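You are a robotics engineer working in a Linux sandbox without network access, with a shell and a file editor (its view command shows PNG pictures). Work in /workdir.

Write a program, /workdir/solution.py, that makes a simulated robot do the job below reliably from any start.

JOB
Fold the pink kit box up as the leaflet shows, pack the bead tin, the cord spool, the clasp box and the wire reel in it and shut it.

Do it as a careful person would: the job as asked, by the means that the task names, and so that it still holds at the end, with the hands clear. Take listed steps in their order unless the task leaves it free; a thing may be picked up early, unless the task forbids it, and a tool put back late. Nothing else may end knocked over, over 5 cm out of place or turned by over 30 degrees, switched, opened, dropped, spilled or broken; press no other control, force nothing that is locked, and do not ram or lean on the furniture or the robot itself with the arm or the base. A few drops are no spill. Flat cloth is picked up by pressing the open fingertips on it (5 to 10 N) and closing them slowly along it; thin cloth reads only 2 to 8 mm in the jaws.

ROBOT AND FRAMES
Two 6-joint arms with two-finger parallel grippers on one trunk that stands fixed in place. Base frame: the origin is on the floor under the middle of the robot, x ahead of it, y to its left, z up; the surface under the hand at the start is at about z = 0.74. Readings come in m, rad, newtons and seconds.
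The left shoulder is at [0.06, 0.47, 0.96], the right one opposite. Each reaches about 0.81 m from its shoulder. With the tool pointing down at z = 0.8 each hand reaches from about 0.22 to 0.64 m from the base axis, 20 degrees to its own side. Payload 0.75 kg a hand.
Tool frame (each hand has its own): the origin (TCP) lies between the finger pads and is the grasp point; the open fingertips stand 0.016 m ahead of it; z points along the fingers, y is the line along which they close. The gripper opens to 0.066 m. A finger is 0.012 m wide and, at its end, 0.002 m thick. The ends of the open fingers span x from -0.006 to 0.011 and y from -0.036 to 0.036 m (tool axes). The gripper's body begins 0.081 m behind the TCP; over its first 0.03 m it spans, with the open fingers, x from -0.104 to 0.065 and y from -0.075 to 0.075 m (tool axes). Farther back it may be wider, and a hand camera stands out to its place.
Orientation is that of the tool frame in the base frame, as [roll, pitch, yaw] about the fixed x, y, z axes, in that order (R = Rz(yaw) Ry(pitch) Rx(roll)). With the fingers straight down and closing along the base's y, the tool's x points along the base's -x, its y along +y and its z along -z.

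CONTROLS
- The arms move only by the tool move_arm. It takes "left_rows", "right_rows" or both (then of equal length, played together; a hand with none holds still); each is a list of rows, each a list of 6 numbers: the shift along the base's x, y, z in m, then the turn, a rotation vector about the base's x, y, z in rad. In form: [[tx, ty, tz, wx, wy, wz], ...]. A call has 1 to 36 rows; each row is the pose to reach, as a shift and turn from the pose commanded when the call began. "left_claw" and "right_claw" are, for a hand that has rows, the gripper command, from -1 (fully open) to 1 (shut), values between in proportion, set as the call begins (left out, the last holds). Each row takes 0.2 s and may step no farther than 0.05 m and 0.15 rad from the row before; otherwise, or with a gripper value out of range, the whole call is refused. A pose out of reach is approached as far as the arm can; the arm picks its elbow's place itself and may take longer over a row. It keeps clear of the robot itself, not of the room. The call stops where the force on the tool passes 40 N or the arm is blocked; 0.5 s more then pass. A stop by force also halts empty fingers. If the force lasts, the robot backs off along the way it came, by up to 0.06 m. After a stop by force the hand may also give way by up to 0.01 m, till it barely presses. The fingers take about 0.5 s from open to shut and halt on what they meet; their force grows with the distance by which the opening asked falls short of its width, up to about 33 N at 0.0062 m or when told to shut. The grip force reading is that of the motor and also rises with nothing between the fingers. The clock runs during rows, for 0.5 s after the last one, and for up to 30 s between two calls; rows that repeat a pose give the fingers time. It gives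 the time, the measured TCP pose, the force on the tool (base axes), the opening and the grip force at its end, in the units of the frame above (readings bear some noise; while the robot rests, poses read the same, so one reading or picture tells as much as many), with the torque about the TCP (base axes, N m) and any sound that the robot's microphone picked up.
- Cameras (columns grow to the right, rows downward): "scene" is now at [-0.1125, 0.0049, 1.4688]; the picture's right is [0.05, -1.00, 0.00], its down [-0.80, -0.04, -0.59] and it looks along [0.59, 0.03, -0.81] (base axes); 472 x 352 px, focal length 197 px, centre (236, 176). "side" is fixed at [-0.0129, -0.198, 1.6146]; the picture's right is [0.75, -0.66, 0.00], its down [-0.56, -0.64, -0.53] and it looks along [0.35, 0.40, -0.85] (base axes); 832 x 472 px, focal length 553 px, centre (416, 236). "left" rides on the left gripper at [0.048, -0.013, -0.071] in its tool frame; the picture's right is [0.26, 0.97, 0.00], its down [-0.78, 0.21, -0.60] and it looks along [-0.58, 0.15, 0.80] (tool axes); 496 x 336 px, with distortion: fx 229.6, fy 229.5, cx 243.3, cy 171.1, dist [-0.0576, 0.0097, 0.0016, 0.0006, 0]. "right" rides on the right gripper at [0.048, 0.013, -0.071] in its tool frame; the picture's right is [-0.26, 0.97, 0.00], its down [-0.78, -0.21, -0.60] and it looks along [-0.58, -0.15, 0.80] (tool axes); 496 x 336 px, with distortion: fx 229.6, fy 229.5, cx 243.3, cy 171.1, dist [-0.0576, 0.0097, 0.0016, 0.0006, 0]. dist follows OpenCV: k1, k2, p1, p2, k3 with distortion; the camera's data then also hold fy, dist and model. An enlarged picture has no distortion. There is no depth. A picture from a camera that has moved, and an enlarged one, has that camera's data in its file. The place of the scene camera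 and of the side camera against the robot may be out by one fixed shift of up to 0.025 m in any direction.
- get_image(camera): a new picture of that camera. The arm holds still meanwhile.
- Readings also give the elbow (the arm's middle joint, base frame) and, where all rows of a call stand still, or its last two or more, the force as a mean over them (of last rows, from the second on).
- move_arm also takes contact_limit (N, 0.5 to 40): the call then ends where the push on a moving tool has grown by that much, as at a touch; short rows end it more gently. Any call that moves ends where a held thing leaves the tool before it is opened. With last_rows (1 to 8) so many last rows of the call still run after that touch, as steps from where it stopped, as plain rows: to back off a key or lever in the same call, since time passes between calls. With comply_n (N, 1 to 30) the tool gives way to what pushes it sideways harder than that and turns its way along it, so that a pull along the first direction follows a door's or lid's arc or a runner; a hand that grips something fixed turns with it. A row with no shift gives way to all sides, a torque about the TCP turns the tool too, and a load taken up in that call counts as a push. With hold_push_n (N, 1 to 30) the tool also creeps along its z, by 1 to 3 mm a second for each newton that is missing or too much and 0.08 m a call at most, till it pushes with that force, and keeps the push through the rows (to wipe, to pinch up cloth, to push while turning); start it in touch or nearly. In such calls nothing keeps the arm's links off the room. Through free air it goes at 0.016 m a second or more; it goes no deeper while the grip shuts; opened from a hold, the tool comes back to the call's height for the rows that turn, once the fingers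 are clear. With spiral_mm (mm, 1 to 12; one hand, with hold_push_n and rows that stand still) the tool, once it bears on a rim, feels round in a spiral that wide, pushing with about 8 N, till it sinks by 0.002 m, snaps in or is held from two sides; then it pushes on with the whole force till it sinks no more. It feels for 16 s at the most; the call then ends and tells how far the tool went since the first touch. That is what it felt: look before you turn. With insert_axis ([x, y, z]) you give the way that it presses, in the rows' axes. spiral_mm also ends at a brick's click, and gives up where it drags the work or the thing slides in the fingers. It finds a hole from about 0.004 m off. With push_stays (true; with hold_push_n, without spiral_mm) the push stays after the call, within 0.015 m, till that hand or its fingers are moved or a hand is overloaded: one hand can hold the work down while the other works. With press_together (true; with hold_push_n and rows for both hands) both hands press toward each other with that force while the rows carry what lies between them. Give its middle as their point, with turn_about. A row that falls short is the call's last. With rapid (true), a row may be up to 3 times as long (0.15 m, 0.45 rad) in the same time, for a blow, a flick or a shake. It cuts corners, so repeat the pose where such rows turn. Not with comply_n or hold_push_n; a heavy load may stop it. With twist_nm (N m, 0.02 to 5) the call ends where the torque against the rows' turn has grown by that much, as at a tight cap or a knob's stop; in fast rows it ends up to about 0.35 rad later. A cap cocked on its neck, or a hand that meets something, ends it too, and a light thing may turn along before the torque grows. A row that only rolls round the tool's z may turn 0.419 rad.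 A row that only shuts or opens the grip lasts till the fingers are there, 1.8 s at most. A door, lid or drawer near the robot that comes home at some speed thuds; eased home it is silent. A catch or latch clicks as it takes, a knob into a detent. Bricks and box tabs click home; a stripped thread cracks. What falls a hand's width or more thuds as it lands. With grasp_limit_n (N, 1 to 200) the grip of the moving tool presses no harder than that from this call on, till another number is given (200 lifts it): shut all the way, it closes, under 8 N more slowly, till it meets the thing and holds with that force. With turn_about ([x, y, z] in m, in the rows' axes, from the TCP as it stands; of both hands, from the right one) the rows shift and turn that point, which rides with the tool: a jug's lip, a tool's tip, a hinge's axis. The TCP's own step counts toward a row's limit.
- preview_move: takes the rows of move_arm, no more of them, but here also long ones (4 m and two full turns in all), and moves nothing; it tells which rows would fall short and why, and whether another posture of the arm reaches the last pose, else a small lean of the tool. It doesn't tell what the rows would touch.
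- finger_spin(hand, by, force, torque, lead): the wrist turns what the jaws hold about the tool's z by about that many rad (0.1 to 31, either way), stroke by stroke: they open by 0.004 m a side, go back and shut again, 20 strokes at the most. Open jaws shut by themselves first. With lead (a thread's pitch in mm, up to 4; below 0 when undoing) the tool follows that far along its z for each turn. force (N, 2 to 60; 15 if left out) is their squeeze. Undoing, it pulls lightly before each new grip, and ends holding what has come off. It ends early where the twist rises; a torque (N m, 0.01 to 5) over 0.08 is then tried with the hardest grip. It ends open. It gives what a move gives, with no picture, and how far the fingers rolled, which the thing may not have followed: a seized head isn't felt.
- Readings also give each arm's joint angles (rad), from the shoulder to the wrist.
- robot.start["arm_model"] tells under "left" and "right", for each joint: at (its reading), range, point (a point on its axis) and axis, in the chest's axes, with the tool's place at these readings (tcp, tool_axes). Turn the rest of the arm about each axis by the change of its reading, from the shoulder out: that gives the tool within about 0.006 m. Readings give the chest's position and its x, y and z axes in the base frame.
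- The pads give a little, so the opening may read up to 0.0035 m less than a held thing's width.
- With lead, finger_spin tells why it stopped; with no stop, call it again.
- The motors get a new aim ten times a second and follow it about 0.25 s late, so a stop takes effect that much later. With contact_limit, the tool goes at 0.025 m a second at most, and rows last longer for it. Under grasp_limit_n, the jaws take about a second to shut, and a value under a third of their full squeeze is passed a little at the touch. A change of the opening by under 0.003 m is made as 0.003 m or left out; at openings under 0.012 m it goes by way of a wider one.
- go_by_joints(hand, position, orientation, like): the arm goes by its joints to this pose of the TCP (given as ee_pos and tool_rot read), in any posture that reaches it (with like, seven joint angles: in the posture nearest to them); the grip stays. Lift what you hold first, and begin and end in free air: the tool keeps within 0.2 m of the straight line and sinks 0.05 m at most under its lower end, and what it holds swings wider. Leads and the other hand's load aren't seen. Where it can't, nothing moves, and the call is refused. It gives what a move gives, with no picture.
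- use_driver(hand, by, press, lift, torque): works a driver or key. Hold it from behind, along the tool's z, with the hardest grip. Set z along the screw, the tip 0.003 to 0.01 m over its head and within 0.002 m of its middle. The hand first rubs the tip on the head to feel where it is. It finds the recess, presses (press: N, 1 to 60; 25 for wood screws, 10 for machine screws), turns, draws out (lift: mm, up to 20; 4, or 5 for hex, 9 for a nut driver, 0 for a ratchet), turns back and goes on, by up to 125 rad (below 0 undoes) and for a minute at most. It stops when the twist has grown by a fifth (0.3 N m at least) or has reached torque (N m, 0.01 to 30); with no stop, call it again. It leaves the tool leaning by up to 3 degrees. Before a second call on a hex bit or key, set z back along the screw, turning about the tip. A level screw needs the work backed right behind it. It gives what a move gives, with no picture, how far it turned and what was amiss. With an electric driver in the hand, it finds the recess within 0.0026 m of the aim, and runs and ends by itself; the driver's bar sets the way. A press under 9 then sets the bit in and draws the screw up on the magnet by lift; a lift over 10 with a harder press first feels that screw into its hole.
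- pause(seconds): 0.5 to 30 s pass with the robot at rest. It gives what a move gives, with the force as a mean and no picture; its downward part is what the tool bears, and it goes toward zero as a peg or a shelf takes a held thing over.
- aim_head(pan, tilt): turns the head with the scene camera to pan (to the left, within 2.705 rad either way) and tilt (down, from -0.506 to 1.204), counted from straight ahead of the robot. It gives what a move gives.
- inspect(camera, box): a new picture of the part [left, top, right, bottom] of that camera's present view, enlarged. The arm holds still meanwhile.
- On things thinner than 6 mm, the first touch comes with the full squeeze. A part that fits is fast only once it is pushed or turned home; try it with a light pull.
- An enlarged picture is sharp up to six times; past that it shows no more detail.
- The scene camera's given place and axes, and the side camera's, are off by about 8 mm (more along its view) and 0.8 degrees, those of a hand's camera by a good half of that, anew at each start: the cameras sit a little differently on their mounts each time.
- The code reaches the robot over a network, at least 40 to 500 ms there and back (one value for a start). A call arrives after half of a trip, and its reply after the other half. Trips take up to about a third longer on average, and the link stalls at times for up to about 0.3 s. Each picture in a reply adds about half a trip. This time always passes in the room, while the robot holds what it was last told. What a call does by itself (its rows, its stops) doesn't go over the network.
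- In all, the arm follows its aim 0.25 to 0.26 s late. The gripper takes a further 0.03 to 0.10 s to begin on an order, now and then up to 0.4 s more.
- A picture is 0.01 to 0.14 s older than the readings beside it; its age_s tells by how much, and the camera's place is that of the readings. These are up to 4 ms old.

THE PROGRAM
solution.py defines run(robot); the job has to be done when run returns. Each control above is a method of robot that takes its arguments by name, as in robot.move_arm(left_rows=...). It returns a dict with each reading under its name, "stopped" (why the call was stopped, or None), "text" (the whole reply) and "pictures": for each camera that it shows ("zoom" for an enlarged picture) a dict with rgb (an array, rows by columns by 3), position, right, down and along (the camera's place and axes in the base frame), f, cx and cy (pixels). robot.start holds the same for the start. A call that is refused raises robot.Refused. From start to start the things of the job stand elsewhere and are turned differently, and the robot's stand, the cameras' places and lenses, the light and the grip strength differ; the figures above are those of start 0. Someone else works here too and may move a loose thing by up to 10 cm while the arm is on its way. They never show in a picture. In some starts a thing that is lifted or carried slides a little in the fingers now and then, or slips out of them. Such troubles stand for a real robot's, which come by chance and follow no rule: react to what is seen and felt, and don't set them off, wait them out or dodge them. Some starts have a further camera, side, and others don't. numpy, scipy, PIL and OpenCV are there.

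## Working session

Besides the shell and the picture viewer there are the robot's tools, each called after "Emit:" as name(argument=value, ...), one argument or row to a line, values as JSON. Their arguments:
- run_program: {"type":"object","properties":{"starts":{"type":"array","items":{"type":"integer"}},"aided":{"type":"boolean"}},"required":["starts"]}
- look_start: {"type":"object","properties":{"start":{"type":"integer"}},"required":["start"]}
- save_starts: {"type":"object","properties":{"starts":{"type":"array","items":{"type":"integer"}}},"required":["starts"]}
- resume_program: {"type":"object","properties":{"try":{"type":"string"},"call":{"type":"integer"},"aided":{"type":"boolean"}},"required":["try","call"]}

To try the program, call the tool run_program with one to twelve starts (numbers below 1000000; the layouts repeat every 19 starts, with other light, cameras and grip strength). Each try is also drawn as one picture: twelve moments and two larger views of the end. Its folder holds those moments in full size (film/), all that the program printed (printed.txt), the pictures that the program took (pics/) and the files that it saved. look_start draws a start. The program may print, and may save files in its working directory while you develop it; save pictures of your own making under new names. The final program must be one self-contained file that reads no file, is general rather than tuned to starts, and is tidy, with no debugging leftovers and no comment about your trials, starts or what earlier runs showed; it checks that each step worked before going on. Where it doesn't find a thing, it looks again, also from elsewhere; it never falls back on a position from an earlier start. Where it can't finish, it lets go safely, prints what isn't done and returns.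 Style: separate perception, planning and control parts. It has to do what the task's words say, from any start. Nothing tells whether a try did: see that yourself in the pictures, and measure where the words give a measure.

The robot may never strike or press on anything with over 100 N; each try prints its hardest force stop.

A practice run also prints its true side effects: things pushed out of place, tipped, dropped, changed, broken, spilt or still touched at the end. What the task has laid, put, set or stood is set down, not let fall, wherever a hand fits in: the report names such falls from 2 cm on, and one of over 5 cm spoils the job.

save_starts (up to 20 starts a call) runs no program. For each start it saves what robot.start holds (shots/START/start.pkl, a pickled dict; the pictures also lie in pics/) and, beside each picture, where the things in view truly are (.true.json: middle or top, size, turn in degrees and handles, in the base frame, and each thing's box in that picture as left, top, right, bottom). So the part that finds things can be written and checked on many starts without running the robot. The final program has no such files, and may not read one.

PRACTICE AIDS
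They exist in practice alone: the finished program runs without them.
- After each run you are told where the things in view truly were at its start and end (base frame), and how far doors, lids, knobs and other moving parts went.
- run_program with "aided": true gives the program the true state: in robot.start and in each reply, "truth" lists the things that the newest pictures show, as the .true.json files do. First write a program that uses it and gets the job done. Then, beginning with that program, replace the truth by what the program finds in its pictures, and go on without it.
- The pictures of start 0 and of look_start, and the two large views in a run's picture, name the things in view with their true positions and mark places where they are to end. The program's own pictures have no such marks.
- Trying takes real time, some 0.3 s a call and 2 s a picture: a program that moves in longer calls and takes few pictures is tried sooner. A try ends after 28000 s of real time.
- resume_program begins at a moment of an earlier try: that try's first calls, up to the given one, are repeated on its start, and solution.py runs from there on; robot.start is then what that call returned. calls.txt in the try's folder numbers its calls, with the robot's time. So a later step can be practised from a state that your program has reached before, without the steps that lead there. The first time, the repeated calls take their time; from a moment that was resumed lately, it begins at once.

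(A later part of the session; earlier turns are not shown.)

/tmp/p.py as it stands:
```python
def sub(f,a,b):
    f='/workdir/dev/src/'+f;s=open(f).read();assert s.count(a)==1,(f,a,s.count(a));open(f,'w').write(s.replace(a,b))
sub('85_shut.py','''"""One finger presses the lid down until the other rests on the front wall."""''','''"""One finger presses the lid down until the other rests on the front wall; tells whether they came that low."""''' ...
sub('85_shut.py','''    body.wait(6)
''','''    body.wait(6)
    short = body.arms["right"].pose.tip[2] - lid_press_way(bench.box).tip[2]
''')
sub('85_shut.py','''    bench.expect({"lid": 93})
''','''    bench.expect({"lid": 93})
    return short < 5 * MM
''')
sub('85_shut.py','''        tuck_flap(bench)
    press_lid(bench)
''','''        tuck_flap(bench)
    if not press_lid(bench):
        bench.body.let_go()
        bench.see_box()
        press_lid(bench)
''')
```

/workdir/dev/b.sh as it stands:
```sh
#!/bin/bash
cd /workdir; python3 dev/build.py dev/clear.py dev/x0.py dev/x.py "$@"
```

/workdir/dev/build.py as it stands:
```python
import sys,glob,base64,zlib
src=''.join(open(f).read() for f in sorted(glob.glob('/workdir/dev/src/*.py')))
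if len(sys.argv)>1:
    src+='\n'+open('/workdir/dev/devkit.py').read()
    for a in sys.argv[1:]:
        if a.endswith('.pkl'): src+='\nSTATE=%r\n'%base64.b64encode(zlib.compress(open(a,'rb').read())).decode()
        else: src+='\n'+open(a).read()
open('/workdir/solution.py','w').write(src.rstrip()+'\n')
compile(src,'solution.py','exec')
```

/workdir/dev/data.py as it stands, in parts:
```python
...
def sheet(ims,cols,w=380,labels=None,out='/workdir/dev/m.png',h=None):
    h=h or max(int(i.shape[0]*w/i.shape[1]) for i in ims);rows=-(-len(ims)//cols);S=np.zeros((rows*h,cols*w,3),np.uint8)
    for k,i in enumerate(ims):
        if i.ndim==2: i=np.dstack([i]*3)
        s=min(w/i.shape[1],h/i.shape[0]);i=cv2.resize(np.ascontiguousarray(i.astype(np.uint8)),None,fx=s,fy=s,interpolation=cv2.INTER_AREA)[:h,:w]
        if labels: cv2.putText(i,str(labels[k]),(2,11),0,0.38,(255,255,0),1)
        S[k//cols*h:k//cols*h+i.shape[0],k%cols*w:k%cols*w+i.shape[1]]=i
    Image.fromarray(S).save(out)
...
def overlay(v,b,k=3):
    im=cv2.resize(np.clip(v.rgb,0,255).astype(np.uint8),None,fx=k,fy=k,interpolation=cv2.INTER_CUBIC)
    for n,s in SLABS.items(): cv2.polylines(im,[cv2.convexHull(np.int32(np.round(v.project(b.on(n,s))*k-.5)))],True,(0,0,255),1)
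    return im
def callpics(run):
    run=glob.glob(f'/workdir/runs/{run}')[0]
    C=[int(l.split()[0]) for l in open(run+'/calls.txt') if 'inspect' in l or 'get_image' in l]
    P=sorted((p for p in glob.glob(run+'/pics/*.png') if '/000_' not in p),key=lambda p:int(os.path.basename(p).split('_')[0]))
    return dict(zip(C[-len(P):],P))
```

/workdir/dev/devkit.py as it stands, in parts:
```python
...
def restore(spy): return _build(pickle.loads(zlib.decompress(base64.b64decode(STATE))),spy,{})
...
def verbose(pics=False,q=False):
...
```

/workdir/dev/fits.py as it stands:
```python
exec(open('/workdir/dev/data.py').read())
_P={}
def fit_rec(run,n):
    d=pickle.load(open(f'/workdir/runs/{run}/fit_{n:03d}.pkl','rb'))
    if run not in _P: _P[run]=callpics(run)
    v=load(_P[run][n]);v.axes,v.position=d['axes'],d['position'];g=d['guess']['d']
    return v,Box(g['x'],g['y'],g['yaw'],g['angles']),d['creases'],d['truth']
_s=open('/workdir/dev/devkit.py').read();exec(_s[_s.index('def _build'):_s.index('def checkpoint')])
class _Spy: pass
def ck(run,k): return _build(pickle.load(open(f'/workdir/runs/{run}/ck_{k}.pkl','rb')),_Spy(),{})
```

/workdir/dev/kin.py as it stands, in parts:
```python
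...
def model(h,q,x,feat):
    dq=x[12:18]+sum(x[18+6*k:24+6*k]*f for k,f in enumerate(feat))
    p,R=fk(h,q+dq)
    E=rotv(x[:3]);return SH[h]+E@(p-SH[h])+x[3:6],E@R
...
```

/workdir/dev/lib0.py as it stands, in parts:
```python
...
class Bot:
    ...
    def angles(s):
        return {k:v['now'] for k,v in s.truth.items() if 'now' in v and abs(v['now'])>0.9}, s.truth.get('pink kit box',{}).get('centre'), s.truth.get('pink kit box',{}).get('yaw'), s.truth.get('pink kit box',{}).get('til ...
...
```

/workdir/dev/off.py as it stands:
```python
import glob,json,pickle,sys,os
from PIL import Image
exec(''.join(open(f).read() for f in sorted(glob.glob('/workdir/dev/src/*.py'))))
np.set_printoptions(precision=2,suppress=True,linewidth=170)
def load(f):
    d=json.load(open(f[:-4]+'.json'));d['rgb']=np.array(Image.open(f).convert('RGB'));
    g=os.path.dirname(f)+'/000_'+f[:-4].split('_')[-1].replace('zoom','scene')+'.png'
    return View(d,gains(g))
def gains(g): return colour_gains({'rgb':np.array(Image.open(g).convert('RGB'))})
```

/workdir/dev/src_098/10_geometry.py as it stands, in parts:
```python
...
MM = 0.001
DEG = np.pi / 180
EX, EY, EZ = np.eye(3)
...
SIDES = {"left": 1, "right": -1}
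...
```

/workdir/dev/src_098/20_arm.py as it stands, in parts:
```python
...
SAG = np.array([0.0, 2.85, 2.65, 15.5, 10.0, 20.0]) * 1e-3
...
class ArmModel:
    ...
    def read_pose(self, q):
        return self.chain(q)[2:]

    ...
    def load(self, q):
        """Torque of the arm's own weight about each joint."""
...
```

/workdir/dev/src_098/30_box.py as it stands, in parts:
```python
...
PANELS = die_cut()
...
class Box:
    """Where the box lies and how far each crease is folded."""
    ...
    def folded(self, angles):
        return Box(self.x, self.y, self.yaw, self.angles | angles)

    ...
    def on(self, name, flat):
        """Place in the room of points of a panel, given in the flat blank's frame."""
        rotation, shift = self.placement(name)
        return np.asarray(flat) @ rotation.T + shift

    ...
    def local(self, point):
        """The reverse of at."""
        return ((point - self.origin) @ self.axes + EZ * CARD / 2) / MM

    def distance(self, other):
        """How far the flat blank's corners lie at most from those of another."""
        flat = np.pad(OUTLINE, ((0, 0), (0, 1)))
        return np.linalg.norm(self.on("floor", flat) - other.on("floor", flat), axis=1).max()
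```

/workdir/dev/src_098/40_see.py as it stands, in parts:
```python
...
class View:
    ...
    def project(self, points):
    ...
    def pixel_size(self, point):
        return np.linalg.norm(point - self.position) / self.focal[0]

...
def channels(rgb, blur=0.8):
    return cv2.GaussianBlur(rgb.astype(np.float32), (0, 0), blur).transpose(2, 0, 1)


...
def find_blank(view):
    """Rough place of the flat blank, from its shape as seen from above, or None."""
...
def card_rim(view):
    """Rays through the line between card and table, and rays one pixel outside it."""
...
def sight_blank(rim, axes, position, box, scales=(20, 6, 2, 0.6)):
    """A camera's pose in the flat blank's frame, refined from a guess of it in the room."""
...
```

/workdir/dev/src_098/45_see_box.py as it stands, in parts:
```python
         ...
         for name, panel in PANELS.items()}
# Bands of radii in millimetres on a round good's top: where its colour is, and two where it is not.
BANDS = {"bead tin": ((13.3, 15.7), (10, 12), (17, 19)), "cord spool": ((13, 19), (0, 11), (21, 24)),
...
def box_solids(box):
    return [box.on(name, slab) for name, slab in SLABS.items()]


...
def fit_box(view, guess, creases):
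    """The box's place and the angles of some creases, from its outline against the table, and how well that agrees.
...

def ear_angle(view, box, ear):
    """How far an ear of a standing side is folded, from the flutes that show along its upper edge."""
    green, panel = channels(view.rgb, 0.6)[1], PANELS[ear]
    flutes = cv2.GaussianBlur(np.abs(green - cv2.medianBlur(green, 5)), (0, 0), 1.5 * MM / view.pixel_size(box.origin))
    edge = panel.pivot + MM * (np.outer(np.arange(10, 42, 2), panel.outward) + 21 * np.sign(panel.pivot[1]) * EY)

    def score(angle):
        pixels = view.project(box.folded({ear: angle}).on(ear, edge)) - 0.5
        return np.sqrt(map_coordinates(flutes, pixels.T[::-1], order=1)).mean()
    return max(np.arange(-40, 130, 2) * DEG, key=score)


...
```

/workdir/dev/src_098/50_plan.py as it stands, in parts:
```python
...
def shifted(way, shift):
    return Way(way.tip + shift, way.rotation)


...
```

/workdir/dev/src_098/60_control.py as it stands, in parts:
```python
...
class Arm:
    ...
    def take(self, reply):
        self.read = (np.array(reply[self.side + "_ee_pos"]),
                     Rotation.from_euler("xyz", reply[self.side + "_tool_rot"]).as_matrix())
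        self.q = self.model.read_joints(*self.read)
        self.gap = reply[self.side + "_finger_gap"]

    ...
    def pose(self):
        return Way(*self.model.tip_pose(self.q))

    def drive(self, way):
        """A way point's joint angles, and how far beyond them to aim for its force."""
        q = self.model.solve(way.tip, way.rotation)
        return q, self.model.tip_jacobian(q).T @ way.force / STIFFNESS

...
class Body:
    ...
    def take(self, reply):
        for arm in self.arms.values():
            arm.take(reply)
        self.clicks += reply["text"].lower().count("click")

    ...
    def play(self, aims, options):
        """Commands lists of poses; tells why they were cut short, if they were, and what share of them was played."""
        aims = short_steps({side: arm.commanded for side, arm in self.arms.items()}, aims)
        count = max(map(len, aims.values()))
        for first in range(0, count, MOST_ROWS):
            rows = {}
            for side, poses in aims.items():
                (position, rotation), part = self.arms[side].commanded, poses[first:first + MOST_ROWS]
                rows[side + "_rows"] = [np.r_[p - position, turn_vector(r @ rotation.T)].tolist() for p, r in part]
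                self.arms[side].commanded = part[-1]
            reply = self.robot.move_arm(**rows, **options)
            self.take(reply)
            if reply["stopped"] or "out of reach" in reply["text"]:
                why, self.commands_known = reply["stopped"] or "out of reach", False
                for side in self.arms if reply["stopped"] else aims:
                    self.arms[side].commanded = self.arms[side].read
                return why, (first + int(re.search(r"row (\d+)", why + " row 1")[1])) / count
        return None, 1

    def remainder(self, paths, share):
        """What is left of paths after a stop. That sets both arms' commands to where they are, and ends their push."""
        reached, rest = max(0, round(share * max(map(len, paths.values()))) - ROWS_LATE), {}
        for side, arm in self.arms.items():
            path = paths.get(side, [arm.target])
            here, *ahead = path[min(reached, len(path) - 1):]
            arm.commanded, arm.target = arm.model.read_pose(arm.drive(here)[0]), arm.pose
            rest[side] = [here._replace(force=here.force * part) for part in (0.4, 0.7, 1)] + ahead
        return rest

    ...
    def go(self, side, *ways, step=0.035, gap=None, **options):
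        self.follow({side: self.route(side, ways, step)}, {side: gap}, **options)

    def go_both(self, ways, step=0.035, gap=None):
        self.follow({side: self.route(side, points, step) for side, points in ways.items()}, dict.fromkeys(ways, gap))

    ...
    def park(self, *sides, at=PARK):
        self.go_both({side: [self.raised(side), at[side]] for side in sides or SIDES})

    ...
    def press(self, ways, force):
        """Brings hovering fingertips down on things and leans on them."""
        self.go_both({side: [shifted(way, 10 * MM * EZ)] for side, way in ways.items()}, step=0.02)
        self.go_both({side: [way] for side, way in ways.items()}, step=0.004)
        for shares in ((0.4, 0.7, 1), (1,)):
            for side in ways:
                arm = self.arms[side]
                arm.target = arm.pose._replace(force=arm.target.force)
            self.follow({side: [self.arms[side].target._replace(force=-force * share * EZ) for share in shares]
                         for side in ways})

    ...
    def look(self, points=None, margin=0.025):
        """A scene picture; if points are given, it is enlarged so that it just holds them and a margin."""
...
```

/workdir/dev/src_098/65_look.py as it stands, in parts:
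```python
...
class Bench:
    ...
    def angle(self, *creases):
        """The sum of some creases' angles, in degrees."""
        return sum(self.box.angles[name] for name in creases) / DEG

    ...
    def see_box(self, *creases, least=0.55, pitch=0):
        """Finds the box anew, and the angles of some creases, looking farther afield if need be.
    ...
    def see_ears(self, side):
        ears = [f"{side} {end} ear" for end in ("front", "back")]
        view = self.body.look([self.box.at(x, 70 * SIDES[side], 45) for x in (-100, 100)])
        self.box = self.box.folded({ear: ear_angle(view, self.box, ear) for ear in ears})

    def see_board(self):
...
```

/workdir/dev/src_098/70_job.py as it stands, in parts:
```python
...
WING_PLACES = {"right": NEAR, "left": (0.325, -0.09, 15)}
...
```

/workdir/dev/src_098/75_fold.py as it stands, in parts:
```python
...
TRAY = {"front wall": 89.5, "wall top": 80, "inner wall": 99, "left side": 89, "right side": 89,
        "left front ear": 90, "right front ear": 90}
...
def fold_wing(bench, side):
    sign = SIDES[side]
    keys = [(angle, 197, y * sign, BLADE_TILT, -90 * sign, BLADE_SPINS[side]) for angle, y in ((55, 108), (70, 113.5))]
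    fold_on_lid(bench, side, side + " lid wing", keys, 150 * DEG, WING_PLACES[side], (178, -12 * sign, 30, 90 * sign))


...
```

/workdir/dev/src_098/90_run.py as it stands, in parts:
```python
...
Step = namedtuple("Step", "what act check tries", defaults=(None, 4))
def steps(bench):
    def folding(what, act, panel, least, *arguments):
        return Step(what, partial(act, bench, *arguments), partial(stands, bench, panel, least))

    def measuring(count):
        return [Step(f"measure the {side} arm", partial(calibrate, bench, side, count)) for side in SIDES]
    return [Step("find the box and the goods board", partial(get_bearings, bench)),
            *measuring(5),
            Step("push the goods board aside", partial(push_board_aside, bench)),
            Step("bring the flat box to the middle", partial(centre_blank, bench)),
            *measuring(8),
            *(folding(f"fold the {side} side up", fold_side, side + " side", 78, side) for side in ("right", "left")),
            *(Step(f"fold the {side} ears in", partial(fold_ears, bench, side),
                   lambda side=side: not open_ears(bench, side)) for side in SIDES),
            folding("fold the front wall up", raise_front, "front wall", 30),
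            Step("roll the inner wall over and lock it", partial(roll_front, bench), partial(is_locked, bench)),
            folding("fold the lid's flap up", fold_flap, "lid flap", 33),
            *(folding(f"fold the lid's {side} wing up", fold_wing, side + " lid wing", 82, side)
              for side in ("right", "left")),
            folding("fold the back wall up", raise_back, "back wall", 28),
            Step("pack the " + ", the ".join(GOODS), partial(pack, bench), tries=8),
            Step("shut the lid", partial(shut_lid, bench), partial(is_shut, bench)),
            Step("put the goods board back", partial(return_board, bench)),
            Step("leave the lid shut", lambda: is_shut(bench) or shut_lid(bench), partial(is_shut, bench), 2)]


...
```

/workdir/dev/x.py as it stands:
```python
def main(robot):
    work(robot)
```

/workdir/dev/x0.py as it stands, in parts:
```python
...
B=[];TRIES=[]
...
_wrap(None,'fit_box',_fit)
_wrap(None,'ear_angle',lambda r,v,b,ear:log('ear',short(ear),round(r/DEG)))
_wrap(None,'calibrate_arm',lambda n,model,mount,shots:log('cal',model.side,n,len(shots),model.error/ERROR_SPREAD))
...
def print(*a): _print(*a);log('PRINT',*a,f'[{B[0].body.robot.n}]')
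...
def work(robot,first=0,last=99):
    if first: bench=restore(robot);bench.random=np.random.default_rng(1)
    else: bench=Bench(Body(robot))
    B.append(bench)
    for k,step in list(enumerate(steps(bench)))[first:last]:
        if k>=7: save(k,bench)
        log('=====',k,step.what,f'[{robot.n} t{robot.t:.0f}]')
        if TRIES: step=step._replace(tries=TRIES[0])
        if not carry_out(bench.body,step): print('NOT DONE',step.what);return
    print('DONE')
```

```bash
cd /workdir; cat > /tmp/c.py <<'E'
exec(open('/workdir/dev/data.py').read())
def wing_calls(run):
    L=[l.split() for l in open(f'/workdir/runs/{run}/calls.txt') if l[0].isdigit()]
    P=[int(l[0]) for l in L if l[3]=='pause'];I=[int(l[0]) for l in L if l[3]=='inspect']
    g=[int(l[0]) for l in L if l[3]=='get_image' and int(l[0])>350][0]
    P=[p for p in P if p<g]
    return [min(i for i in I if i>p) for p in P[-3:]]
ims=[];Ls=[]
for run in ('098_start419','098_start417'):
    P=callpics(run)
    for c in wing_calls(run):
        ims.append(np.array(Image.open(P[c]).convert('RGB')));Ls.append(run[-3:]+' %d'%c);print(ims[-1].shape)
sheet(ims,3,380,Ls)
E
python3 /tmp/c.py
```

```text
(352, 472, 3)
(352, 472, 3)
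(352, 472, 3)
(352, 472, 3)
(352, 472, 3)
(352, 472, 3)
```

View /workdir/dev/m.png

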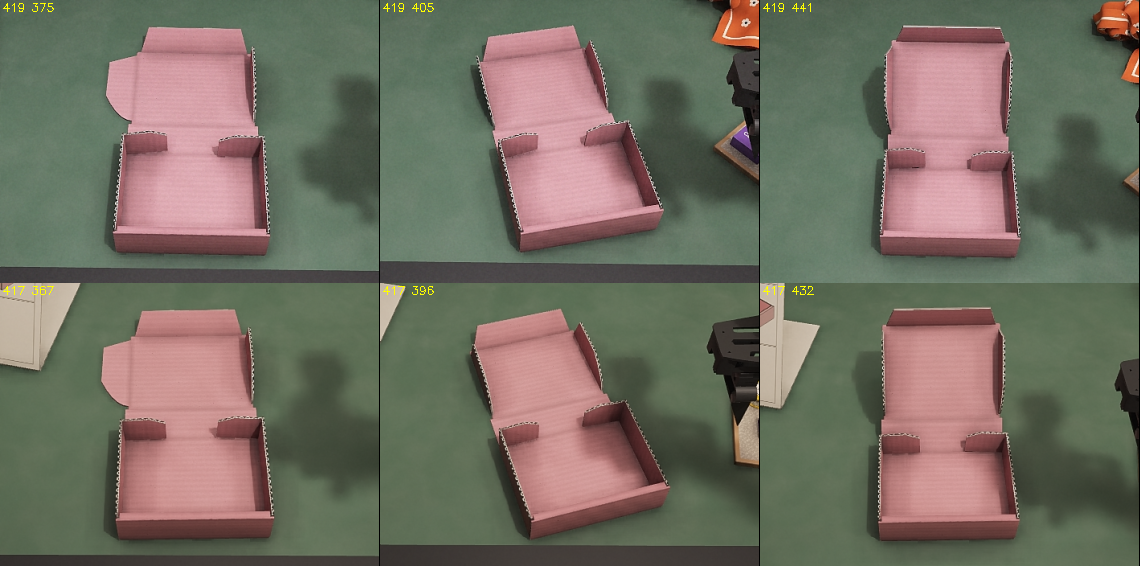

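```bash
cd /workdir; sed -n 385,398p runs/098_start419/calls.txt | tr '\n' ';'; cat > /tmp/d.py <<'E'
exec(open('/workdir/dev/fits.py').read())
def wing_angle(view, box, wing):
    green, panel = channels(view.rgb, 0.6)[1], PANELS[wing]
    flutes = cv2.GaussianBlur(np.abs(green - cv2.medianBlur(green, 5)), (0, 0), 1.5 * MM / view.pixel_size(box.origin))
    edge = MM*np.linspace([172,121*np.sign(panel.pivot[1]),0],[228,121*np.sign(panel.pivot[1]),0],28)
    def score(angle):
        pixels = view.project(box.folded({wing: angle}).on(wing, edge)) - 0.5
        return np.sqrt(map_coordinates(flutes, pixels.T[::-1], order=1)).mean()
    A=np.arange(-40, 130, 1);S=np.array([score(a*DEG) for a in A]);k=S.argmax()
    return A[k],S[k],S[abs(A-A[k])>12].max()
for run in sorted(glob.glob('runs/0[789]*')):
    run=run[5:];o=[]
    for f in sorted(glob.glob(f'runs/{run}/fit_*.pkl')):
        d=pickle.load(open(f,'rb'))
        if len(d['creases'])==1 and 'wing' in d['creases'][0]:
            try: v,g,c,t=fit_rec(run,d['n'])
            except Exception as e: continue
            b,_=fit_box(v,g,c);a=wing_angle(v,b,c[0])
            o.append(f"{c[0][0]} {b.angles[c[0]]/DEG:.0f}>{a[0]}/{t.get(c[0],{}).get('now',-1):.0f} ({a[1]/a[2]:.1f})")
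    if o: print(run,*o,sep='  ')
E
python3 /tmp/d.py
```

```text
385 822.7 s move_arm;386 825.0 s move_arm;387 826.6 s move_arm;388 827.6 s move_arm;389 830.0 s move_arm;390 830.3 s inspect;391 832.1 s move_arm;392 833.6 s move_arm;393 835.0 s move_arm;394 836.0 s move_arm;395 836.3 s inspect;396 840.1 s move_arm;397 841.4 s move_arm;398 847.3 s pause;075_start15  r 13>18/13 (1.0)  r 87>87/-1 (3.0)  l 13>16/14 (1.2)  l 87>88/-1 (3.6)
075_start18  r 16>106/15 (1.0)  r 88>88/-1 (3.0)  l 18>25/19 (1.1)  l 87>90/-1 (3.9)
075_start4  r 13>7/13 (1.0)  r 89>89/-1 (3.8)  l 13>20/15 (1.2)  l 87>88/-1 (3.9)
079_start10  r 13>24/14 (1.0)  r 88>89/-1 (3.5)  l 15>16/19 (1.1)  l 87>88/-1 (3.7)
079_start108  r 13>20/15 (1.0)  r 89>89/-1 (3.2)  l 13>12/14 (1.1)  l 87>90/-1 (3.7)
079_start12  r 13>99/13 (1.0)  r 84>84/-1 (3.2)  l 13>15/17 (1.1)  l 87>88/-1 (4.0)
079_start128  r 13>21/12 (1.0)  r 88>89/-1 (3.1)  l 13>13/20 (1.1)  l 91>90/-1 (3.4)
079_start17  r 12>18/8 (1.0)  r 86>87/-1 (3.7)  l 13>23/17 (1.2)  l 87>90/-1 (3.6)
079_start2  r 13>105/15 (1.1)  r 86>86/-1 (2.6)  l 13>13/16 (1.2)  l 87>89/-1 (4.0)
079_start5  r 13>8/13 (1.0)  r 89>88/-1 (3.3)  l 21>24/22 (1.2)  l 87>89/-1 (3.9)
079_start9  r 13>101/14 (1.0)  r 87>88/-1 (3.4)  l 13>14/17 (1.1)  l 87>89/-1 (3.9)
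086_start118  r 13>104/15 (1.0)  r 89>89/-1 (3.9)  l 13>17/18 (1.3)  l 87>90/-1 (3.8)
086_start212  r 16>21/14 (1.0)  r 92>92/-1 (3.0)  l 15>17/18 (1.2)  l 87>89/-1 (4.1)
086_start303  r 13>102/13 (1.0)  r 85>85/-1 (3.3)  l 13>25/20 (1.1)  l 87>89/-1 (4.0)
086_start304  r 13>17/13 (1.1)  r 88>88/-1 (3.2)  l 13>14/14 (1.1)  l 89>87/-1 (3.8)
086_start305  r 13>-13/16 (1.0)  r 88>88/-1 (2.8)  l 19>16/22 (1.0)  l 91>89/-1 (3.6)
086_start308  r 13>103/14 (1.0)  r 90>90/-1 (4.1)  l 13>24/16 (1.2)  l 87>88/-1 (3.9)
086_start312  r 13>19/14 (1.0)  r 87>87/-1 (3.7)  l 16>18/18 (1.2)  l 87>88/-1 (4.1)
086_start315  r 13>21/13 (1.0)  r 89>89/-1 (3.4)  l 13>16/14 (1.1)  l 87>91/-1 (3.6)
093_start406  r 13>102/14 (1.1)  r 87>87/-1 (3.5)  r 87>87/89 (3.5)  r 94>94/-1 (3.9)
```

```bash
cd /workdir; cat >> dev/fits.py <<'E'
def viewer(run):
    P=callpics(run);K=sorted(P);sc=load(P[K[0]]);box=find_blank(sc)
    def V(k):
        v=load(P[k]);v.axes,v.position=sc.axes,sc.position;return v
    s=sight_blank([np.vstack(x) for x in zip(*(card_rim(V(k)) for k in K[1:3]))],sc.axes,sc.position,box)
    sc.axes,sc.position=box.axes@s.axes,box.origin+box.axes@s.position
    return V
def calls_of(run): return [(int(l.split()[0]),float(l.split()[1]),l.split()[3]) for l in open(f'/workdir/runs/{run}/calls.txt') if l[0].isdigit()]
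E
sed -n 1,10p /tmp/d.py > /tmp/e.py; cat >> /tmp/e.py <<'E'
for run in sorted(glob.glob('runs/09[28]*')):
    run=run[5:]
    if run.endswith('406'): continue
    V=viewer(run);L=calls_of(run);g=[n for n,t,k in L if k=='get_image' and n>350][0]
    P=[n for n,t,k in L if k=='pause' and n<g][-3:-1];I=[n for n,t,k in L if k=='inspect'];o=[]
    A={k:v*DEG for k,v in (TRAY|{'lid flap':55,'left back ear':80,'right back ear':80}).items()}
    for p,s in zip(P,('right','left')):
        w=s+' lid wing';x,y,yaw=WING_PLACES[s];i0=max(i for i in I if i<p);i1=min(i for i in I if i>p)
        b0=Box(x,y,yaw*DEG,A|{w:13*DEG})
        for _ in range(2): b0,_a=fit_box(V(i0),b0,())
        b1,a=fit_box(V(i1),b0.folded({w:87*DEG}),(w,));A=b1.angles
        o.append(f'{s[0]} n{p-i0-2} d{(b1.x-b0.x)/MM:.0f},{(b1.y-b0.y)/MM:.0f},{(b1.yaw-b0.yaw)/DEG:.1f} y{b0.yaw/DEG:.0f} {b1.angles[w]/DEG:.0f}>{wing_angle(V(i1),b1,w)[0]}')
    print(run,*o,sep='   ')
E
python3 /tmp/e.py
```

```text
092_start400   r n0 d0,-0,0.3 y-0 90>90   l n0 d0,-1,-0.8 y15 87>87
092_start401   r n1 d1,0,0.6 y-0 89>89   l n0 d-0,-1,-0.2 y16 89>87
092_start402   r n2 d1,1,1.4 y-1 88>88   l n1 d1,-0,-0.3 y15 87>89
092_start403   r n1 d1,0,0.8 y0 88>88   l n0 d0,-0,-0.4 y15 88>88
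092_start404   r n0 d1,0,0.4 y0 88>88   l n0 d0,0,0.0 y15 87>90
092_start405   r n1 d0,0,0.4 y-0 88>88   l n0 d0,-1,0.0 y15 87>91
092_start407   r n1 d0,0,0.6 y-0 88>89   l n0 d1,-0,-0.5 y15 87>88
092_start408   r n0 d0,0,0.4 y-0 90>90   l n0 d0,0,-0.4 y15 89>88
092_start409   r n1 d1,0,0.4 y-0 88>87   l n0 d0,-0,0.0 y15 87>90
098_start410   r n1 d1,0,0.4 y0 90>90   l n0 d0,0,-0.4 y15 90>89
098_start411   r n0 d1,1,0.6 y-0 87>88   l n0 d0,0,0.0 y15 89>89
098_start412   r n0 d1,0,1.2 y0 87>88   l n0 d1,-0,-0.3 y15 87>91
098_start413   r n1 d0,0,0.5 y0 88>89   l n0 d0,-1,0.0 y16 87>91
098_start414   r n0 d1,0,0.4 y0 89>90   l n0 d0,-1,0.0 y15 87>91
098_start415   r n1 d1,1,0.6 y0 86>86   l n0 d0,-1,-0.2 y14 87>89
098_start416   r n1 d0,0,0.4 y0 87>88   l n0 d-0,-0,0.0 y16 87>89
098_start417   r n1 d1,-0,0.8 y-0 87>87   l n0 d-0,-1,-0.2 y16 87>91
098_start418   r n1 d0,1,0.2 y-0 89>89   l n0 d1,0,-0.4 y15 87>87
098_start419   r n2 d0,1,0.6 y0 89>90   l n1 d2,2,-2.6 y15 87>81
```

```bash
cd /workdir; sed -n 1,10p /tmp/d.py > /tmp/f.py; cat >> /tmp/f.py <<'E'
run='098_start419';V=viewer(run);w='left lid wing'
A={k:v*DEG for k,v in (TRAY|{'lid flap':55,'left back ear':80,'right back ear':80,'right lid wing':89,w:87}).items()}
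b=Box(.325,-.09,15*DEG,A);v=V(405)
b,a=fit_box(v,b,())
for k in range(3):
    b,a=fit_box(v,b,(w,'lid flap') if k else (w,));f=wing_angle(v,b,w);print(b.x/MM,b.y/MM,b.yaw/DEG,b.angles[w]/DEG,b.angles['lid flap']/DEG,a,f,wing_angle(v,b,'right lid wing'))
    if k==0: b0=b
    b=b.folded({w:f[0]*DEG})
sheet([overlay(v,b0,3)[:600,300:1100],overlay(v,b,3)[:600,300:1100]],2,570)
E
python3 /tmp/f.py
```

```text
354.00000000000006 -96.6 12.599999999999998 87.0 55.0 0.90863866 (np.int64(81), np.float32(5.8077006), np.float32(1.9636849)) (np.int64(90), np.float32(5.8014374), np.float32(1.9097241))
354.40000000000003 -96.6 12.599999999999998 81.0 61.599999999999994 0.91887987 (np.int64(81), np.float32(5.812028), np.float32(1.9746879)) (np.int64(90), np.float32(5.8089824), np.float32(1.9146744))
354.40000000000003 -96.6 12.599999999999998 81.0 61.599999999999994 0.91887987 (np.int64(81), np.float32(5.812028), np.float32(1.9746879)) (np.int64(90), np.float32(5.8089824), np.float32(1.9146744))
```

View /workdir/dev/m.png

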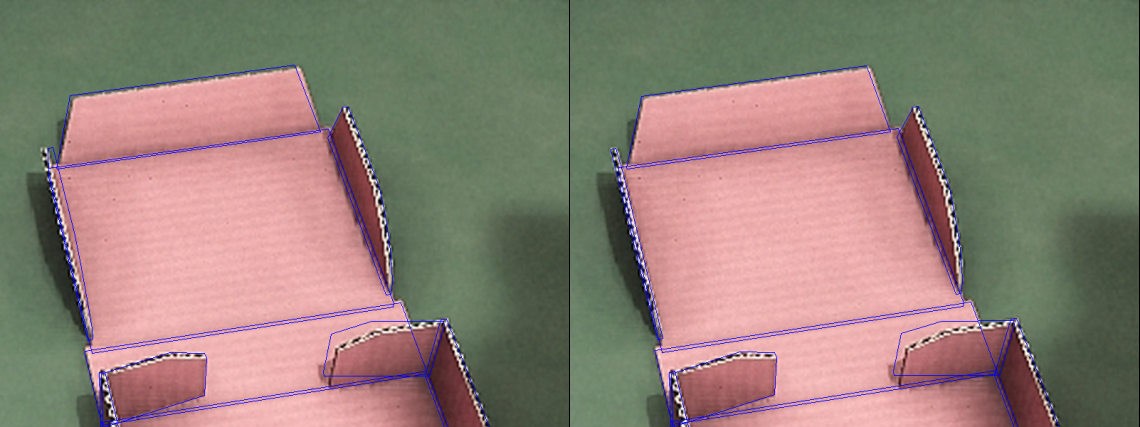

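```bash
cd /workdir; cat dev/sub.py - > /tmp/p.py <<'E'
sub('60_control.py','''    def drive(self, way):''','''    def guess_command(self):
        """After a call that was cut short, takes the command to be that under which the arm would rest as it does."""
        self.commanded = self.model.read_pose(self.q - SAG * self.model.load(self.q))
        self.heading = np.zeros(6)

    def drive(self, way):''')
sub('60_control.py','''                    self.arms[side].commanded = self.arms[side].read
''','''                    self.arms[side].guess_command()
''')
sub('60_control.py','''        """What is left of paths after a stop. That sets both arms' commands to where they are, and ends their push."""''','''        """What is left of paths after a stop, which has also ended the push of a resting arm."""''')
sub('60_control.py','''            arm.commanded, arm.target = arm.model.read_pose(arm.drive(here)[0]), arm.pose
''','''            arm.target = arm.pose
''')
sub('45_see_box.py','''def ear_angle(view, box, ear):
    """How far an ear of a standing side is folded, from the flutes that show along its upper edge."""
    green, panel = channels(view.rgb, 0.6)[1], PANELS[ear]
''','''def edge_angle(view, box, name):
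    """How far a standing ear or lid wing is folded, from the flutes that show along its upper edge."""
    green, corners = channels(view.rgb, 0.6)[1], PANELS[name].corners
''')
sub('45_see_box.py','''    edge = panel.pivot + MM * (np.outer(np.arange(10, 42, 2), panel.outward) + 21 * np.sign(panel.pivot[1]) * EY)

    def score(angle):
        pixels = view.project(box.folded({ear: angle}).on(ear, edge)) - 0.5
''','''    edge = np.linspace(*FLUTED_EDGES[name.split(maxsplit=1)[1]], 16) * [MM, MM * SIDES[name.split()[0]], 0]

    def score(angle):
        pixels = view.project(box.folded({name: angle}).on(name, edge)) - 0.5
''')
sub('45_see_box.py','''    green, corners = channels(view.rgb, 0.6)[1], PANELS[name].corners
''','''    green, (side, kind) = channels(view.rgb, 0.6)[1], name.split(maxsplit=1)
''')
sub('45_see_box.py','''FLUTED_EDGES[name.split(maxsplit=1)[1]], 16) * [MM, MM * SIDES[name.split()[0]], 0]''','''FLUTED_EDGES[kind], 16) * [1, SIDES[side], 1] * MM''')
sub('45_see_box.py','''# Bands of radii''','''# Ends of the edges of the left ears and wing that show their flutes, in millimetres on the flat blank.
FLUTED_EDGES = {"front ear": ((-78, 132, 0), (-108, 132, 0)), "back ear": ((78, 132, 0), (108, 132, 0)),
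                "lid wing": ((172, 121, 0), (228, 121, 0))}
# Bands of radii''')
sub('45_see_box.py',"FLUTED_EDGES[kind], 16)","FLUTED_EDGES[kind], 28)")
sub('45_see_box.py',"np.arange(-40, 130, 2) * DEG","np.arange(-40, 130) * DEG")
sub('65_look.py','''        self.box = self.box.folded({ear: ear_angle(view, self.box, ear) for ear in ears})
''','''        self.box = self.box.folded({ear: edge_angle(view, self.box, ear) for ear in ears})

    def see_wing(self, wing):
        """The outline tells little of a wing that stands, so that is measured by its edge."""
        self.see_box(wing)
        if self.angle(wing) > 60:
            view = self.body.look(np.vstack(box_solids(self.box)))
            self.box = self.box.folded({wing: edge_angle(view, self.box, wing)})
''')
sub('75_fold.py',"keys, 150 * DEG, WING_PLACES[side], (178, -12 * sign, 30, 90 * sign))\n",'''keys, 152 * DEG, WING_PLACES[side], (178, -12 * sign, 30, 90 * sign))


def wing_fits(bench, side):
    """Whether a wing stands steeply enough to pass inside the side wall."""
    bench.see_wing(side + " lid wing")
    return bench.angle(side + " lid wing") > 84.5
''')
sub('90_run.py','''            *(folding(f"fold the lid's {side} wing up", fold_wing, side + " lid wing", 82, side)
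''','''            *(Step(f"fold the lid's {side} wing up", partial(fold_wing, bench, side), partial(wing_fits, bench, side))
''')
E
python3 /tmp/p.py; sed -i "s/'ear_angle',lambda r,v,b,ear:log('ear'/'edge_angle',lambda r,v,b,ear:log('edge'/" dev/x0.py; grep -n "ear_angle\|see_ears" dev/*.py dev/src/* | grep -v final_ | cut -c1-150; cat dev/dry.py | head -70
```

```text
dev/dry.py:32:    for n in 'see_blank see_box see_ears see_board see_good_below'.split(): setattr(Bench,n,lambda s,*a,**k:None)
dev/t_ear.py:2:def ear_angle(view,box,ear,kind):
dev/t_ear.py:27:                    a,c=ear_angle(r['view'],r['box'],e,kind);out.append((a-r['box'].angles[e]/DEG,c))
dev/src/65_look.py:63:    def see_ears(self, side):
dev/src/75_fold.py:177:    bench.see_ears(side)
exec(open('/workdir/dev/data.py').read())
log=print
exec(open('/workdir/dev/clear.py').read())
SAG*=0;PLAY*=0;PLAY_PER_LOAD*=0;STIFFNESS*=1000
class Fake:
    class Refused(Exception): pass
    def __init__(s,k):
        s.start=pickle.load(open(f'/workdir/shots/{k}/start.pkl','rb'));s.n=0;s.t=0
        s.p={h:(np.array(s.start[h+'_ee_pos']),DOWN) for h in SIDES};s.g={h:OPEN for h in SIDES}
    def reply(s):
        s.n+=1;r={'text':'click click','stopped':None}
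        for h in SIDES: r|={h+'_ee_pos':s.p[h][0],h+'_tool_rot':Rotation.from_matrix(s.p[h][1]).as_euler('xyz'),h+'_finger_gap':max(s.g[h],0.008)}
        return r
    def move_arm(s,**k):
        for h in SIDES:
            if h+'_rows' in k:
                R=np.array([[0]*6]+k[h+'_rows']);assert len(R)<=37
                assert np.linalg.norm(np.diff(R[:,:3],axis=0),axis=1).max()<0.05
                s.p[h]=(s.p[h][0]+R[-1,:3],turn(R[-1,3:])@s.p[h][1]);n=len(R)
            if h+'_claw' in k: assert h+'_rows' in k;s.g[h]=(1-k[h+'_claw'])/2*OPEN
        s.t+=0.2*n+0.6;return s.reply()
    def go_by_joints(s,hand,position,orientation,like): s.p[hand]=(np.array(position),DOWN);return s.reply()
    def pause(s,seconds): s.t+=seconds;return s.reply()
def require(c,t): pass
def dry(k,off):
    T=truth(k);r=Fake(k);body=Body(r);bench=Bench(body);body.scene=v=shot(k)
    STAND[:]=[stand_hull(*STANDS[k%19])] if k%19 in STANDS else []
    T.setdefault('goods board',{'centre':np.mean([T[n]['centre'] for n in GOODS],0),'yaw':0})
    bench.box=find_blank(v);bench.board=Place(np.array(T['goods board']['centre'][:2]),T['goods board']['yaw']*DEG)
    bench.others=other_things(v,bench.box,bench.board)
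    Bench.spot=lambda s,x,y:np.array([x,y])+off
    for n in 'see_blank see_box see_ears see_board see_good_below'.split(): setattr(Bench,n,lambda s,*a,**k:None)
    def see_goods(s):
        if not s.goods: s.goods={n:Place(np.array(T[n]['centre'][:2])-T['goods board']['centre'][:2]+s.board.xy,T[n]['yaw']*DEG,BOARD_TOP) for n in GOODS}
    Bench.see_goods=see_goods
    Body.survey=lambda s,side:v;Body.mount=lambda s,side:None
    for st in steps(bench)[1:]:
        st.act();ok=st.check() if st.check else True
        if not ok: print('  check fails',st.what)
    body.let_go()
    print('start',k,off,'calls',r.n,'t',round(r.t))
card_rim=lambda v:None;calibrate_arm=lambda *a:9
_put=put
def put(bench,name,width,slot):
    _put(bench,name,width,slot);bench.goods[name]=Place(bench.box.at(*slot,0)[:2],0,FLOOR)
exec(os.environ.get('X',''))
for a in sys.argv[1:]:
    k,*o=map(int,a.split(','));dry(k,np.array(o or [0,0])*MM)
```

```bash
cd /workdir; cat > /tmp/g.py <<'E'
exec(open('/workdir/dev/fits.py').read())
import time
for run,n0,ns,g in (('098_start419',528,(537,538,539,540,587),{'back wall':90,'lid':50,'lid flap':65}),('098_start416',553,(568,580,601),{'back wall':87,'lid':93,'lid flap':90})):
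    V=viewer(run)
    A={k:v*DEG for k,v in (TRAY|{'left back ear':80,'right back ear':80,'right lid wing':89,'left lid wing':87}|g).items()}
    b=Box(.36,.02,90*DEG,A)
    for _ in range(3): b,a=fit_box(V(n0),b,('lid','lid flap'))
    print(run,b.x,b.y,b.yaw/DEG,a,b.angles['lid']/DEG,b.angles['lid flap']/DEG);b=b.folded(A)
    for n in ns:
        t=time.time();c=('back wall','lid','lid flap');b2,a=fit_box(V(n),b,c)
        print(n,f'{b2.x/MM:.0f} {b2.y/MM:.0f} {b2.yaw/DEG:.0f}',[round(b2.angles[k]/DEG) for k in c],f'{a:.2f} d{b2.distance(b)/MM:.0f} {time.time()-t:.1f}s');b=b2
E
python3 /tmp/g.py
```

```text
098_start419 0.3726 -0.008799999999999999 93.52 0.8634852 44.480000000000004 56.400000000000006
537 373 -31 92 [68, 0, 32] 0.63 d26 1.5s
538 373 -41 92 [60, 5, 68] 0.82 d11 1.3s
539 374 -41 92 [56, 11, 68] 0.87 d0 1.0s
540 374 -41 92 [56, 11, 68] 0.87 d0 1.0s
587 374 -42 92 [55, 11, 68] 0.87 d0 1.0s
098_start416 0.32599999999999996 0.0426 90.64 0.8994316 73.84 61.4
568 326 40 91 [32, 66, 90] 0.83 d3 1.2s
580 326 40 91 [32, 66, 90] 0.83 d0 1.0s
601 326 40 90 [33, 65, 52] 0.81 d1 1.1s
```

```bash
cd /workdir; sed -i "s/see_box see_ears/see_box see_wing see_ears/" dev/dry.py; printf 'def main(robot):\n    verbose();work(robot,18,19)\n' > dev/x.py; dev/b.sh runs/096_start406/ck_18.pkl && python3 -c "import ast;ast.parse(open('/workdir/solution.py').read());print('ok')"
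```

```text
ok
```

Emit:
resume_program(
  try="096_start406",
  call=538,
  aided=true,
)

```text
start 406: the program ran to its end; ended at 1091 s after 38 calls; force stops 0; side effects: kit board was pushed out of place; picture: runs/099_start406/film.png
truly, at the start (base frame, m): pink kit box middle [0.347, 0.189, 0.741], turned -125.0 degrees; bead tin middle [0.381, -0.132, 0.759], turned -5.0 degrees; pink kit box inside top [0.349, 0.188, 0.743], turned -125.0 degrees; cord spool middle [0.302, -0.125, 0.759], turned -5.0 degrees; clasp box middle [0.294, -0.204, 0.759], turned -5.0 degrees; wire reel middle [0.374, -0.212, 0.758], turned -5.0 degrees; goods board middle [0.338, -0.168, 0.745], turned -5.0 degrees; pink kit box right side middle [0.284, 0.099, 0.741], turned to 0.0 degrees (shut 90.0, open 0.0); pink kit box right back ear middle [0.361, 0.044, 0.741], turned to 0.0 degrees (shut 90.0, open 0.0); pink kit box right front ear middle [0.204, 0.155, 0.741], turned to -0.0 degrees (shut 90.0, open 0.0); pink kit box front wall middle [0.27, 0.244, 0.741], turned to -0.0 degrees (shut 90.0, open 0.0); pink kit box back wall middle [0.425, 0.134, 0.741], turned to -0.0 degrees (shut 90.0, open 0.0); pink kit box wall top middle [0.248, 0.259, 0.741], turned to -0.0 degrees (shut 90.0, open 0.0); pink kit box right lid wing middle [0.443, -0.001, 0.741], turned to 0.0 degrees (shut 90.0, open 0.0); pink kit box inner wall middle [0.226, 0.275, 0.741], turned to 0.0 degrees (shut 90.0, open 0.0); pink kit box lid middle [0.499, 0.082, 0.741], turned to 0.0 degrees (shut 90.0, open 0.0)
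truly, at the end (base frame, m): pink kit box middle [0.342, 0.029, 0.741], turned 0.0 degrees; bead tin middle [0.377, 0.064, 0.752], turned 82.0 degrees; pink kit box inside top [0.342, 0.031, 0.743], turned 0.0 degrees; cord spool middle [0.311, 0.059, 0.752], turned 83.0 degrees; clasp box middle [0.308, 0.012, 0.752], turned 90.0 degrees; wire reel middle [0.375, 0.011, 0.751], turned 83.0 degrees; pink kit box left back ear middle [0.281, 0.097, 0.765], turned to 89.5 degrees (shut 90.0, open 0.0); pink kit box back wall middle [0.341, 0.102, 0.765], turned to 87.3 degrees (shut 90.0, open 0.0); goods board middle [0.401, -0.38, 0.745], turned -6.0 degrees; pink kit box right back ear middle [0.402, 0.098, 0.765], turned to 89.5 degrees (shut 90.0, open 0.0); pink kit box lid middle [0.342, 0.036, 0.788], turned to 92.8 degrees (shut 90.0, open 0.0); pink kit box left lid wing middle [0.259, 0.033, 0.771], turned to 88.5 degrees (shut 90.0, open 0.0); pink kit box left side middle [0.255, 0.029, 0.765], turned to 89.2 degrees (shut 90.0, open 0.0); pink kit box right lid wing middle [0.423, 0.034, 0.771], turned to 92.2 degrees (shut 90.0, open 0.0); pink kit box right side middle [0.428, 0.029, 0.765], turned to 89.2 degrees (shut 90.0, open 0.0); pink kit box wall top middle [0.342, -0.039, 0.789], turned to 83.7 degrees (shut 90.0, open 0.0)
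truly, parts that move: pink kit box right side turns from 90 (shut) to 0 (open) degrees: 0 at the start, 0 to 89.2 on the way, 89.2 at the end; pink kit box right back ear turns from 90 (shut) to 0 (open) degrees: 0 at the start, 0 to 90 on the way, 89.5 at the end; pink kit box right front ear turns from 90 (shut) to 0 (open) degrees: -0 at the start, -0 to 90.6 on the way, 89.6 at the end; pink kit box front wall turns from 90 (shut) to 0 (open) degrees: -0 at the start, -0 to 90.3 on the way, 89.5 at the end; pink kit box back wall turns from 90 (shut) to 0 (open) degrees: -0 at the start, -0 to 90.6 on the way, 87.3 at the end; pink kit box wall top turns from 90 (shut) to 0 (open) degrees: -0 at the start, -0 to 83.7 on the way, 83.7 at the end; pink kit box right lid wing turns from 90 (shut) to 0 (open) degrees: 0 at the start, 0 to 92.5 on the way, 92.2 at the end; pink kit box inner wall turns from 90 (shut) to 0 (open) degrees: 0 at the start, 0 to 99.6 on the way, 96.8 at the end
EXC
```

```bash
cd /workdir; tail -32 runs/099_start406/out.txt | cut -c1-190
```

```text
 . 561 tuck_flap l [87.3  1.  35.5] e[ 0.3  1.  -0.5] g66 F[3. 3. 2.]
 . 562 tuck_flap l [79.   1.  34.6] e[ 1.   1.  -1.4] g66 F[4. 3. 2.]
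 . 563 tuck_flap l [79.1  1.1 34.4] e[ 1.1  1.1 -1.6] g66 F[7. 1. 0.] r [-44.5   0.1  89.2] e[-0.8  0.1  0.8] g31 F[-7.  3.  4.]
 . 564 tuck_flap l [76.5  2.  35.3] e[-1.5  2.  -0.7] g66 F[ 6.  1. -1.] r [-45.2   1.3  64.9] e[1.9 1.3 3.4] g31 F[-3. -1.  4.]
 . 565 tuck_flap l [79.2  0.1 34.6] e[ 1.2  0.1 -1.4] g66 F[ 1. -0.  1.] r [-51.4   0.8  73.9] e[0.3 0.8 1.4] g31 F[-7.  4.  0.]
 . 566 tuck_flap l [108.9  -2.6  35.9] e[ 0.9 -2.6 -0.1] g66 F[-3. -4. -4.]
 . 567 park l [269.8  78.8 199.9] e[-1.5 -0.  -0.1] g66 F[-3. -4.  0.]
box 357 6 89.8 agree 0.85 l:80 err [0.5 1.5] 0.4 [568 t1073] fw=89 iw=98 lfe=90 llw=89 l=82 lf=92 rfe=90 rlw=92 rs=89 wt=81 tilt 0
 . 569 press_lid r [-50.8  -0.   62.3] e[ 1.2 -0.   2.3] g31 F[-6.  4.  2.]
 . 570 press r [-50.8  -0.   62.3] e[ 1.2 -0.   2.3] g30 F[-6.  4.  2.]
 . 571 press r [-51.1  -0.4  52.7] e[ 0.9 -0.4  2.7] g30 F[ 1. -1.  4.]
 . 572 press r [-51.2  -0.7  51.9] e[-0.2 -0.3 -0.8] g30 F[ 4. -2. 13.]
 . 573 press r [-51.2  -0.8  51.9] e[ 0. -0.  0.] g30 F[ 1. -1. 14.]
press right z51.9
 . 575 unpress r [-51.7  -1.1  76.2] e[-0.5 -0.4 -0.6] g31 F[-0.  1. -3.]
 . 576 park r [-426.5   93.4  258.9] e[-0.4 -2.1 -1.1] g31 F[ 2. -3.  1.]
Traceback (most recent call last):
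  File "solution.py", line 2034, in run
    try: main(Spy(robot))
         ~~~~^^^^^^^^^^^^
  File "solution.py", line 2161, in main
    verbose();work(robot,18,19)
              ~~~~^^^^^^^^^^^^^
  File "solution.py", line 2157, in work
    if not carry_out(bench.body,step): print('NOT DONE',step.what);return
           ~~~~~~~~~^^^^^^^^^^^^^^^^^
  File "solution.py", line 1975, in carry_out
    if not body.commands_known:
           ^^^^^^^^^^^^^^^^^^^
AttributeError: 'Body' object has no attribute 'commands_known'

PRINT EXC [576]
```

```bash
cd /workdir; sed -i 's/bench=restore(robot);bench.random=np.random.default_rng(1)/bench=restore(robot);bench.random=np.random.default_rng(1);bench.body.commands_known=True/' dev/x0.py; cat > dev/x.py <<'E'
def main(robot):
    bench=restore(robot);B.append(bench);body=bench.body;verbose()
    bench.box=Box(.36,.006,90*DEG)
    for a in body.arms.values(): a.take(robot.start);a.guess_command();a.target=a.pose;log(bench.box.local(a.pose.tip),robot.start[a.side+'_ft_force'])
    log(robot.start['stopped'])
    log(robot.preview_move(right_rows=[[0,0,0.01,0,0,0]])['text'])
    body.go_both({s:[a.target,a.target] for s,a in body.arms.items()})
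    body.go('left',shifted(body.arms['left'].target,0.03*EY))
    body.go('right',shifted(body.arms['right'].target,0.01*EZ-0.06*EY),step=0.01)
    body.park()
E
dev/b.sh runs/096_start406/ck_18.pkl; echo ok
```

```text
ok
```

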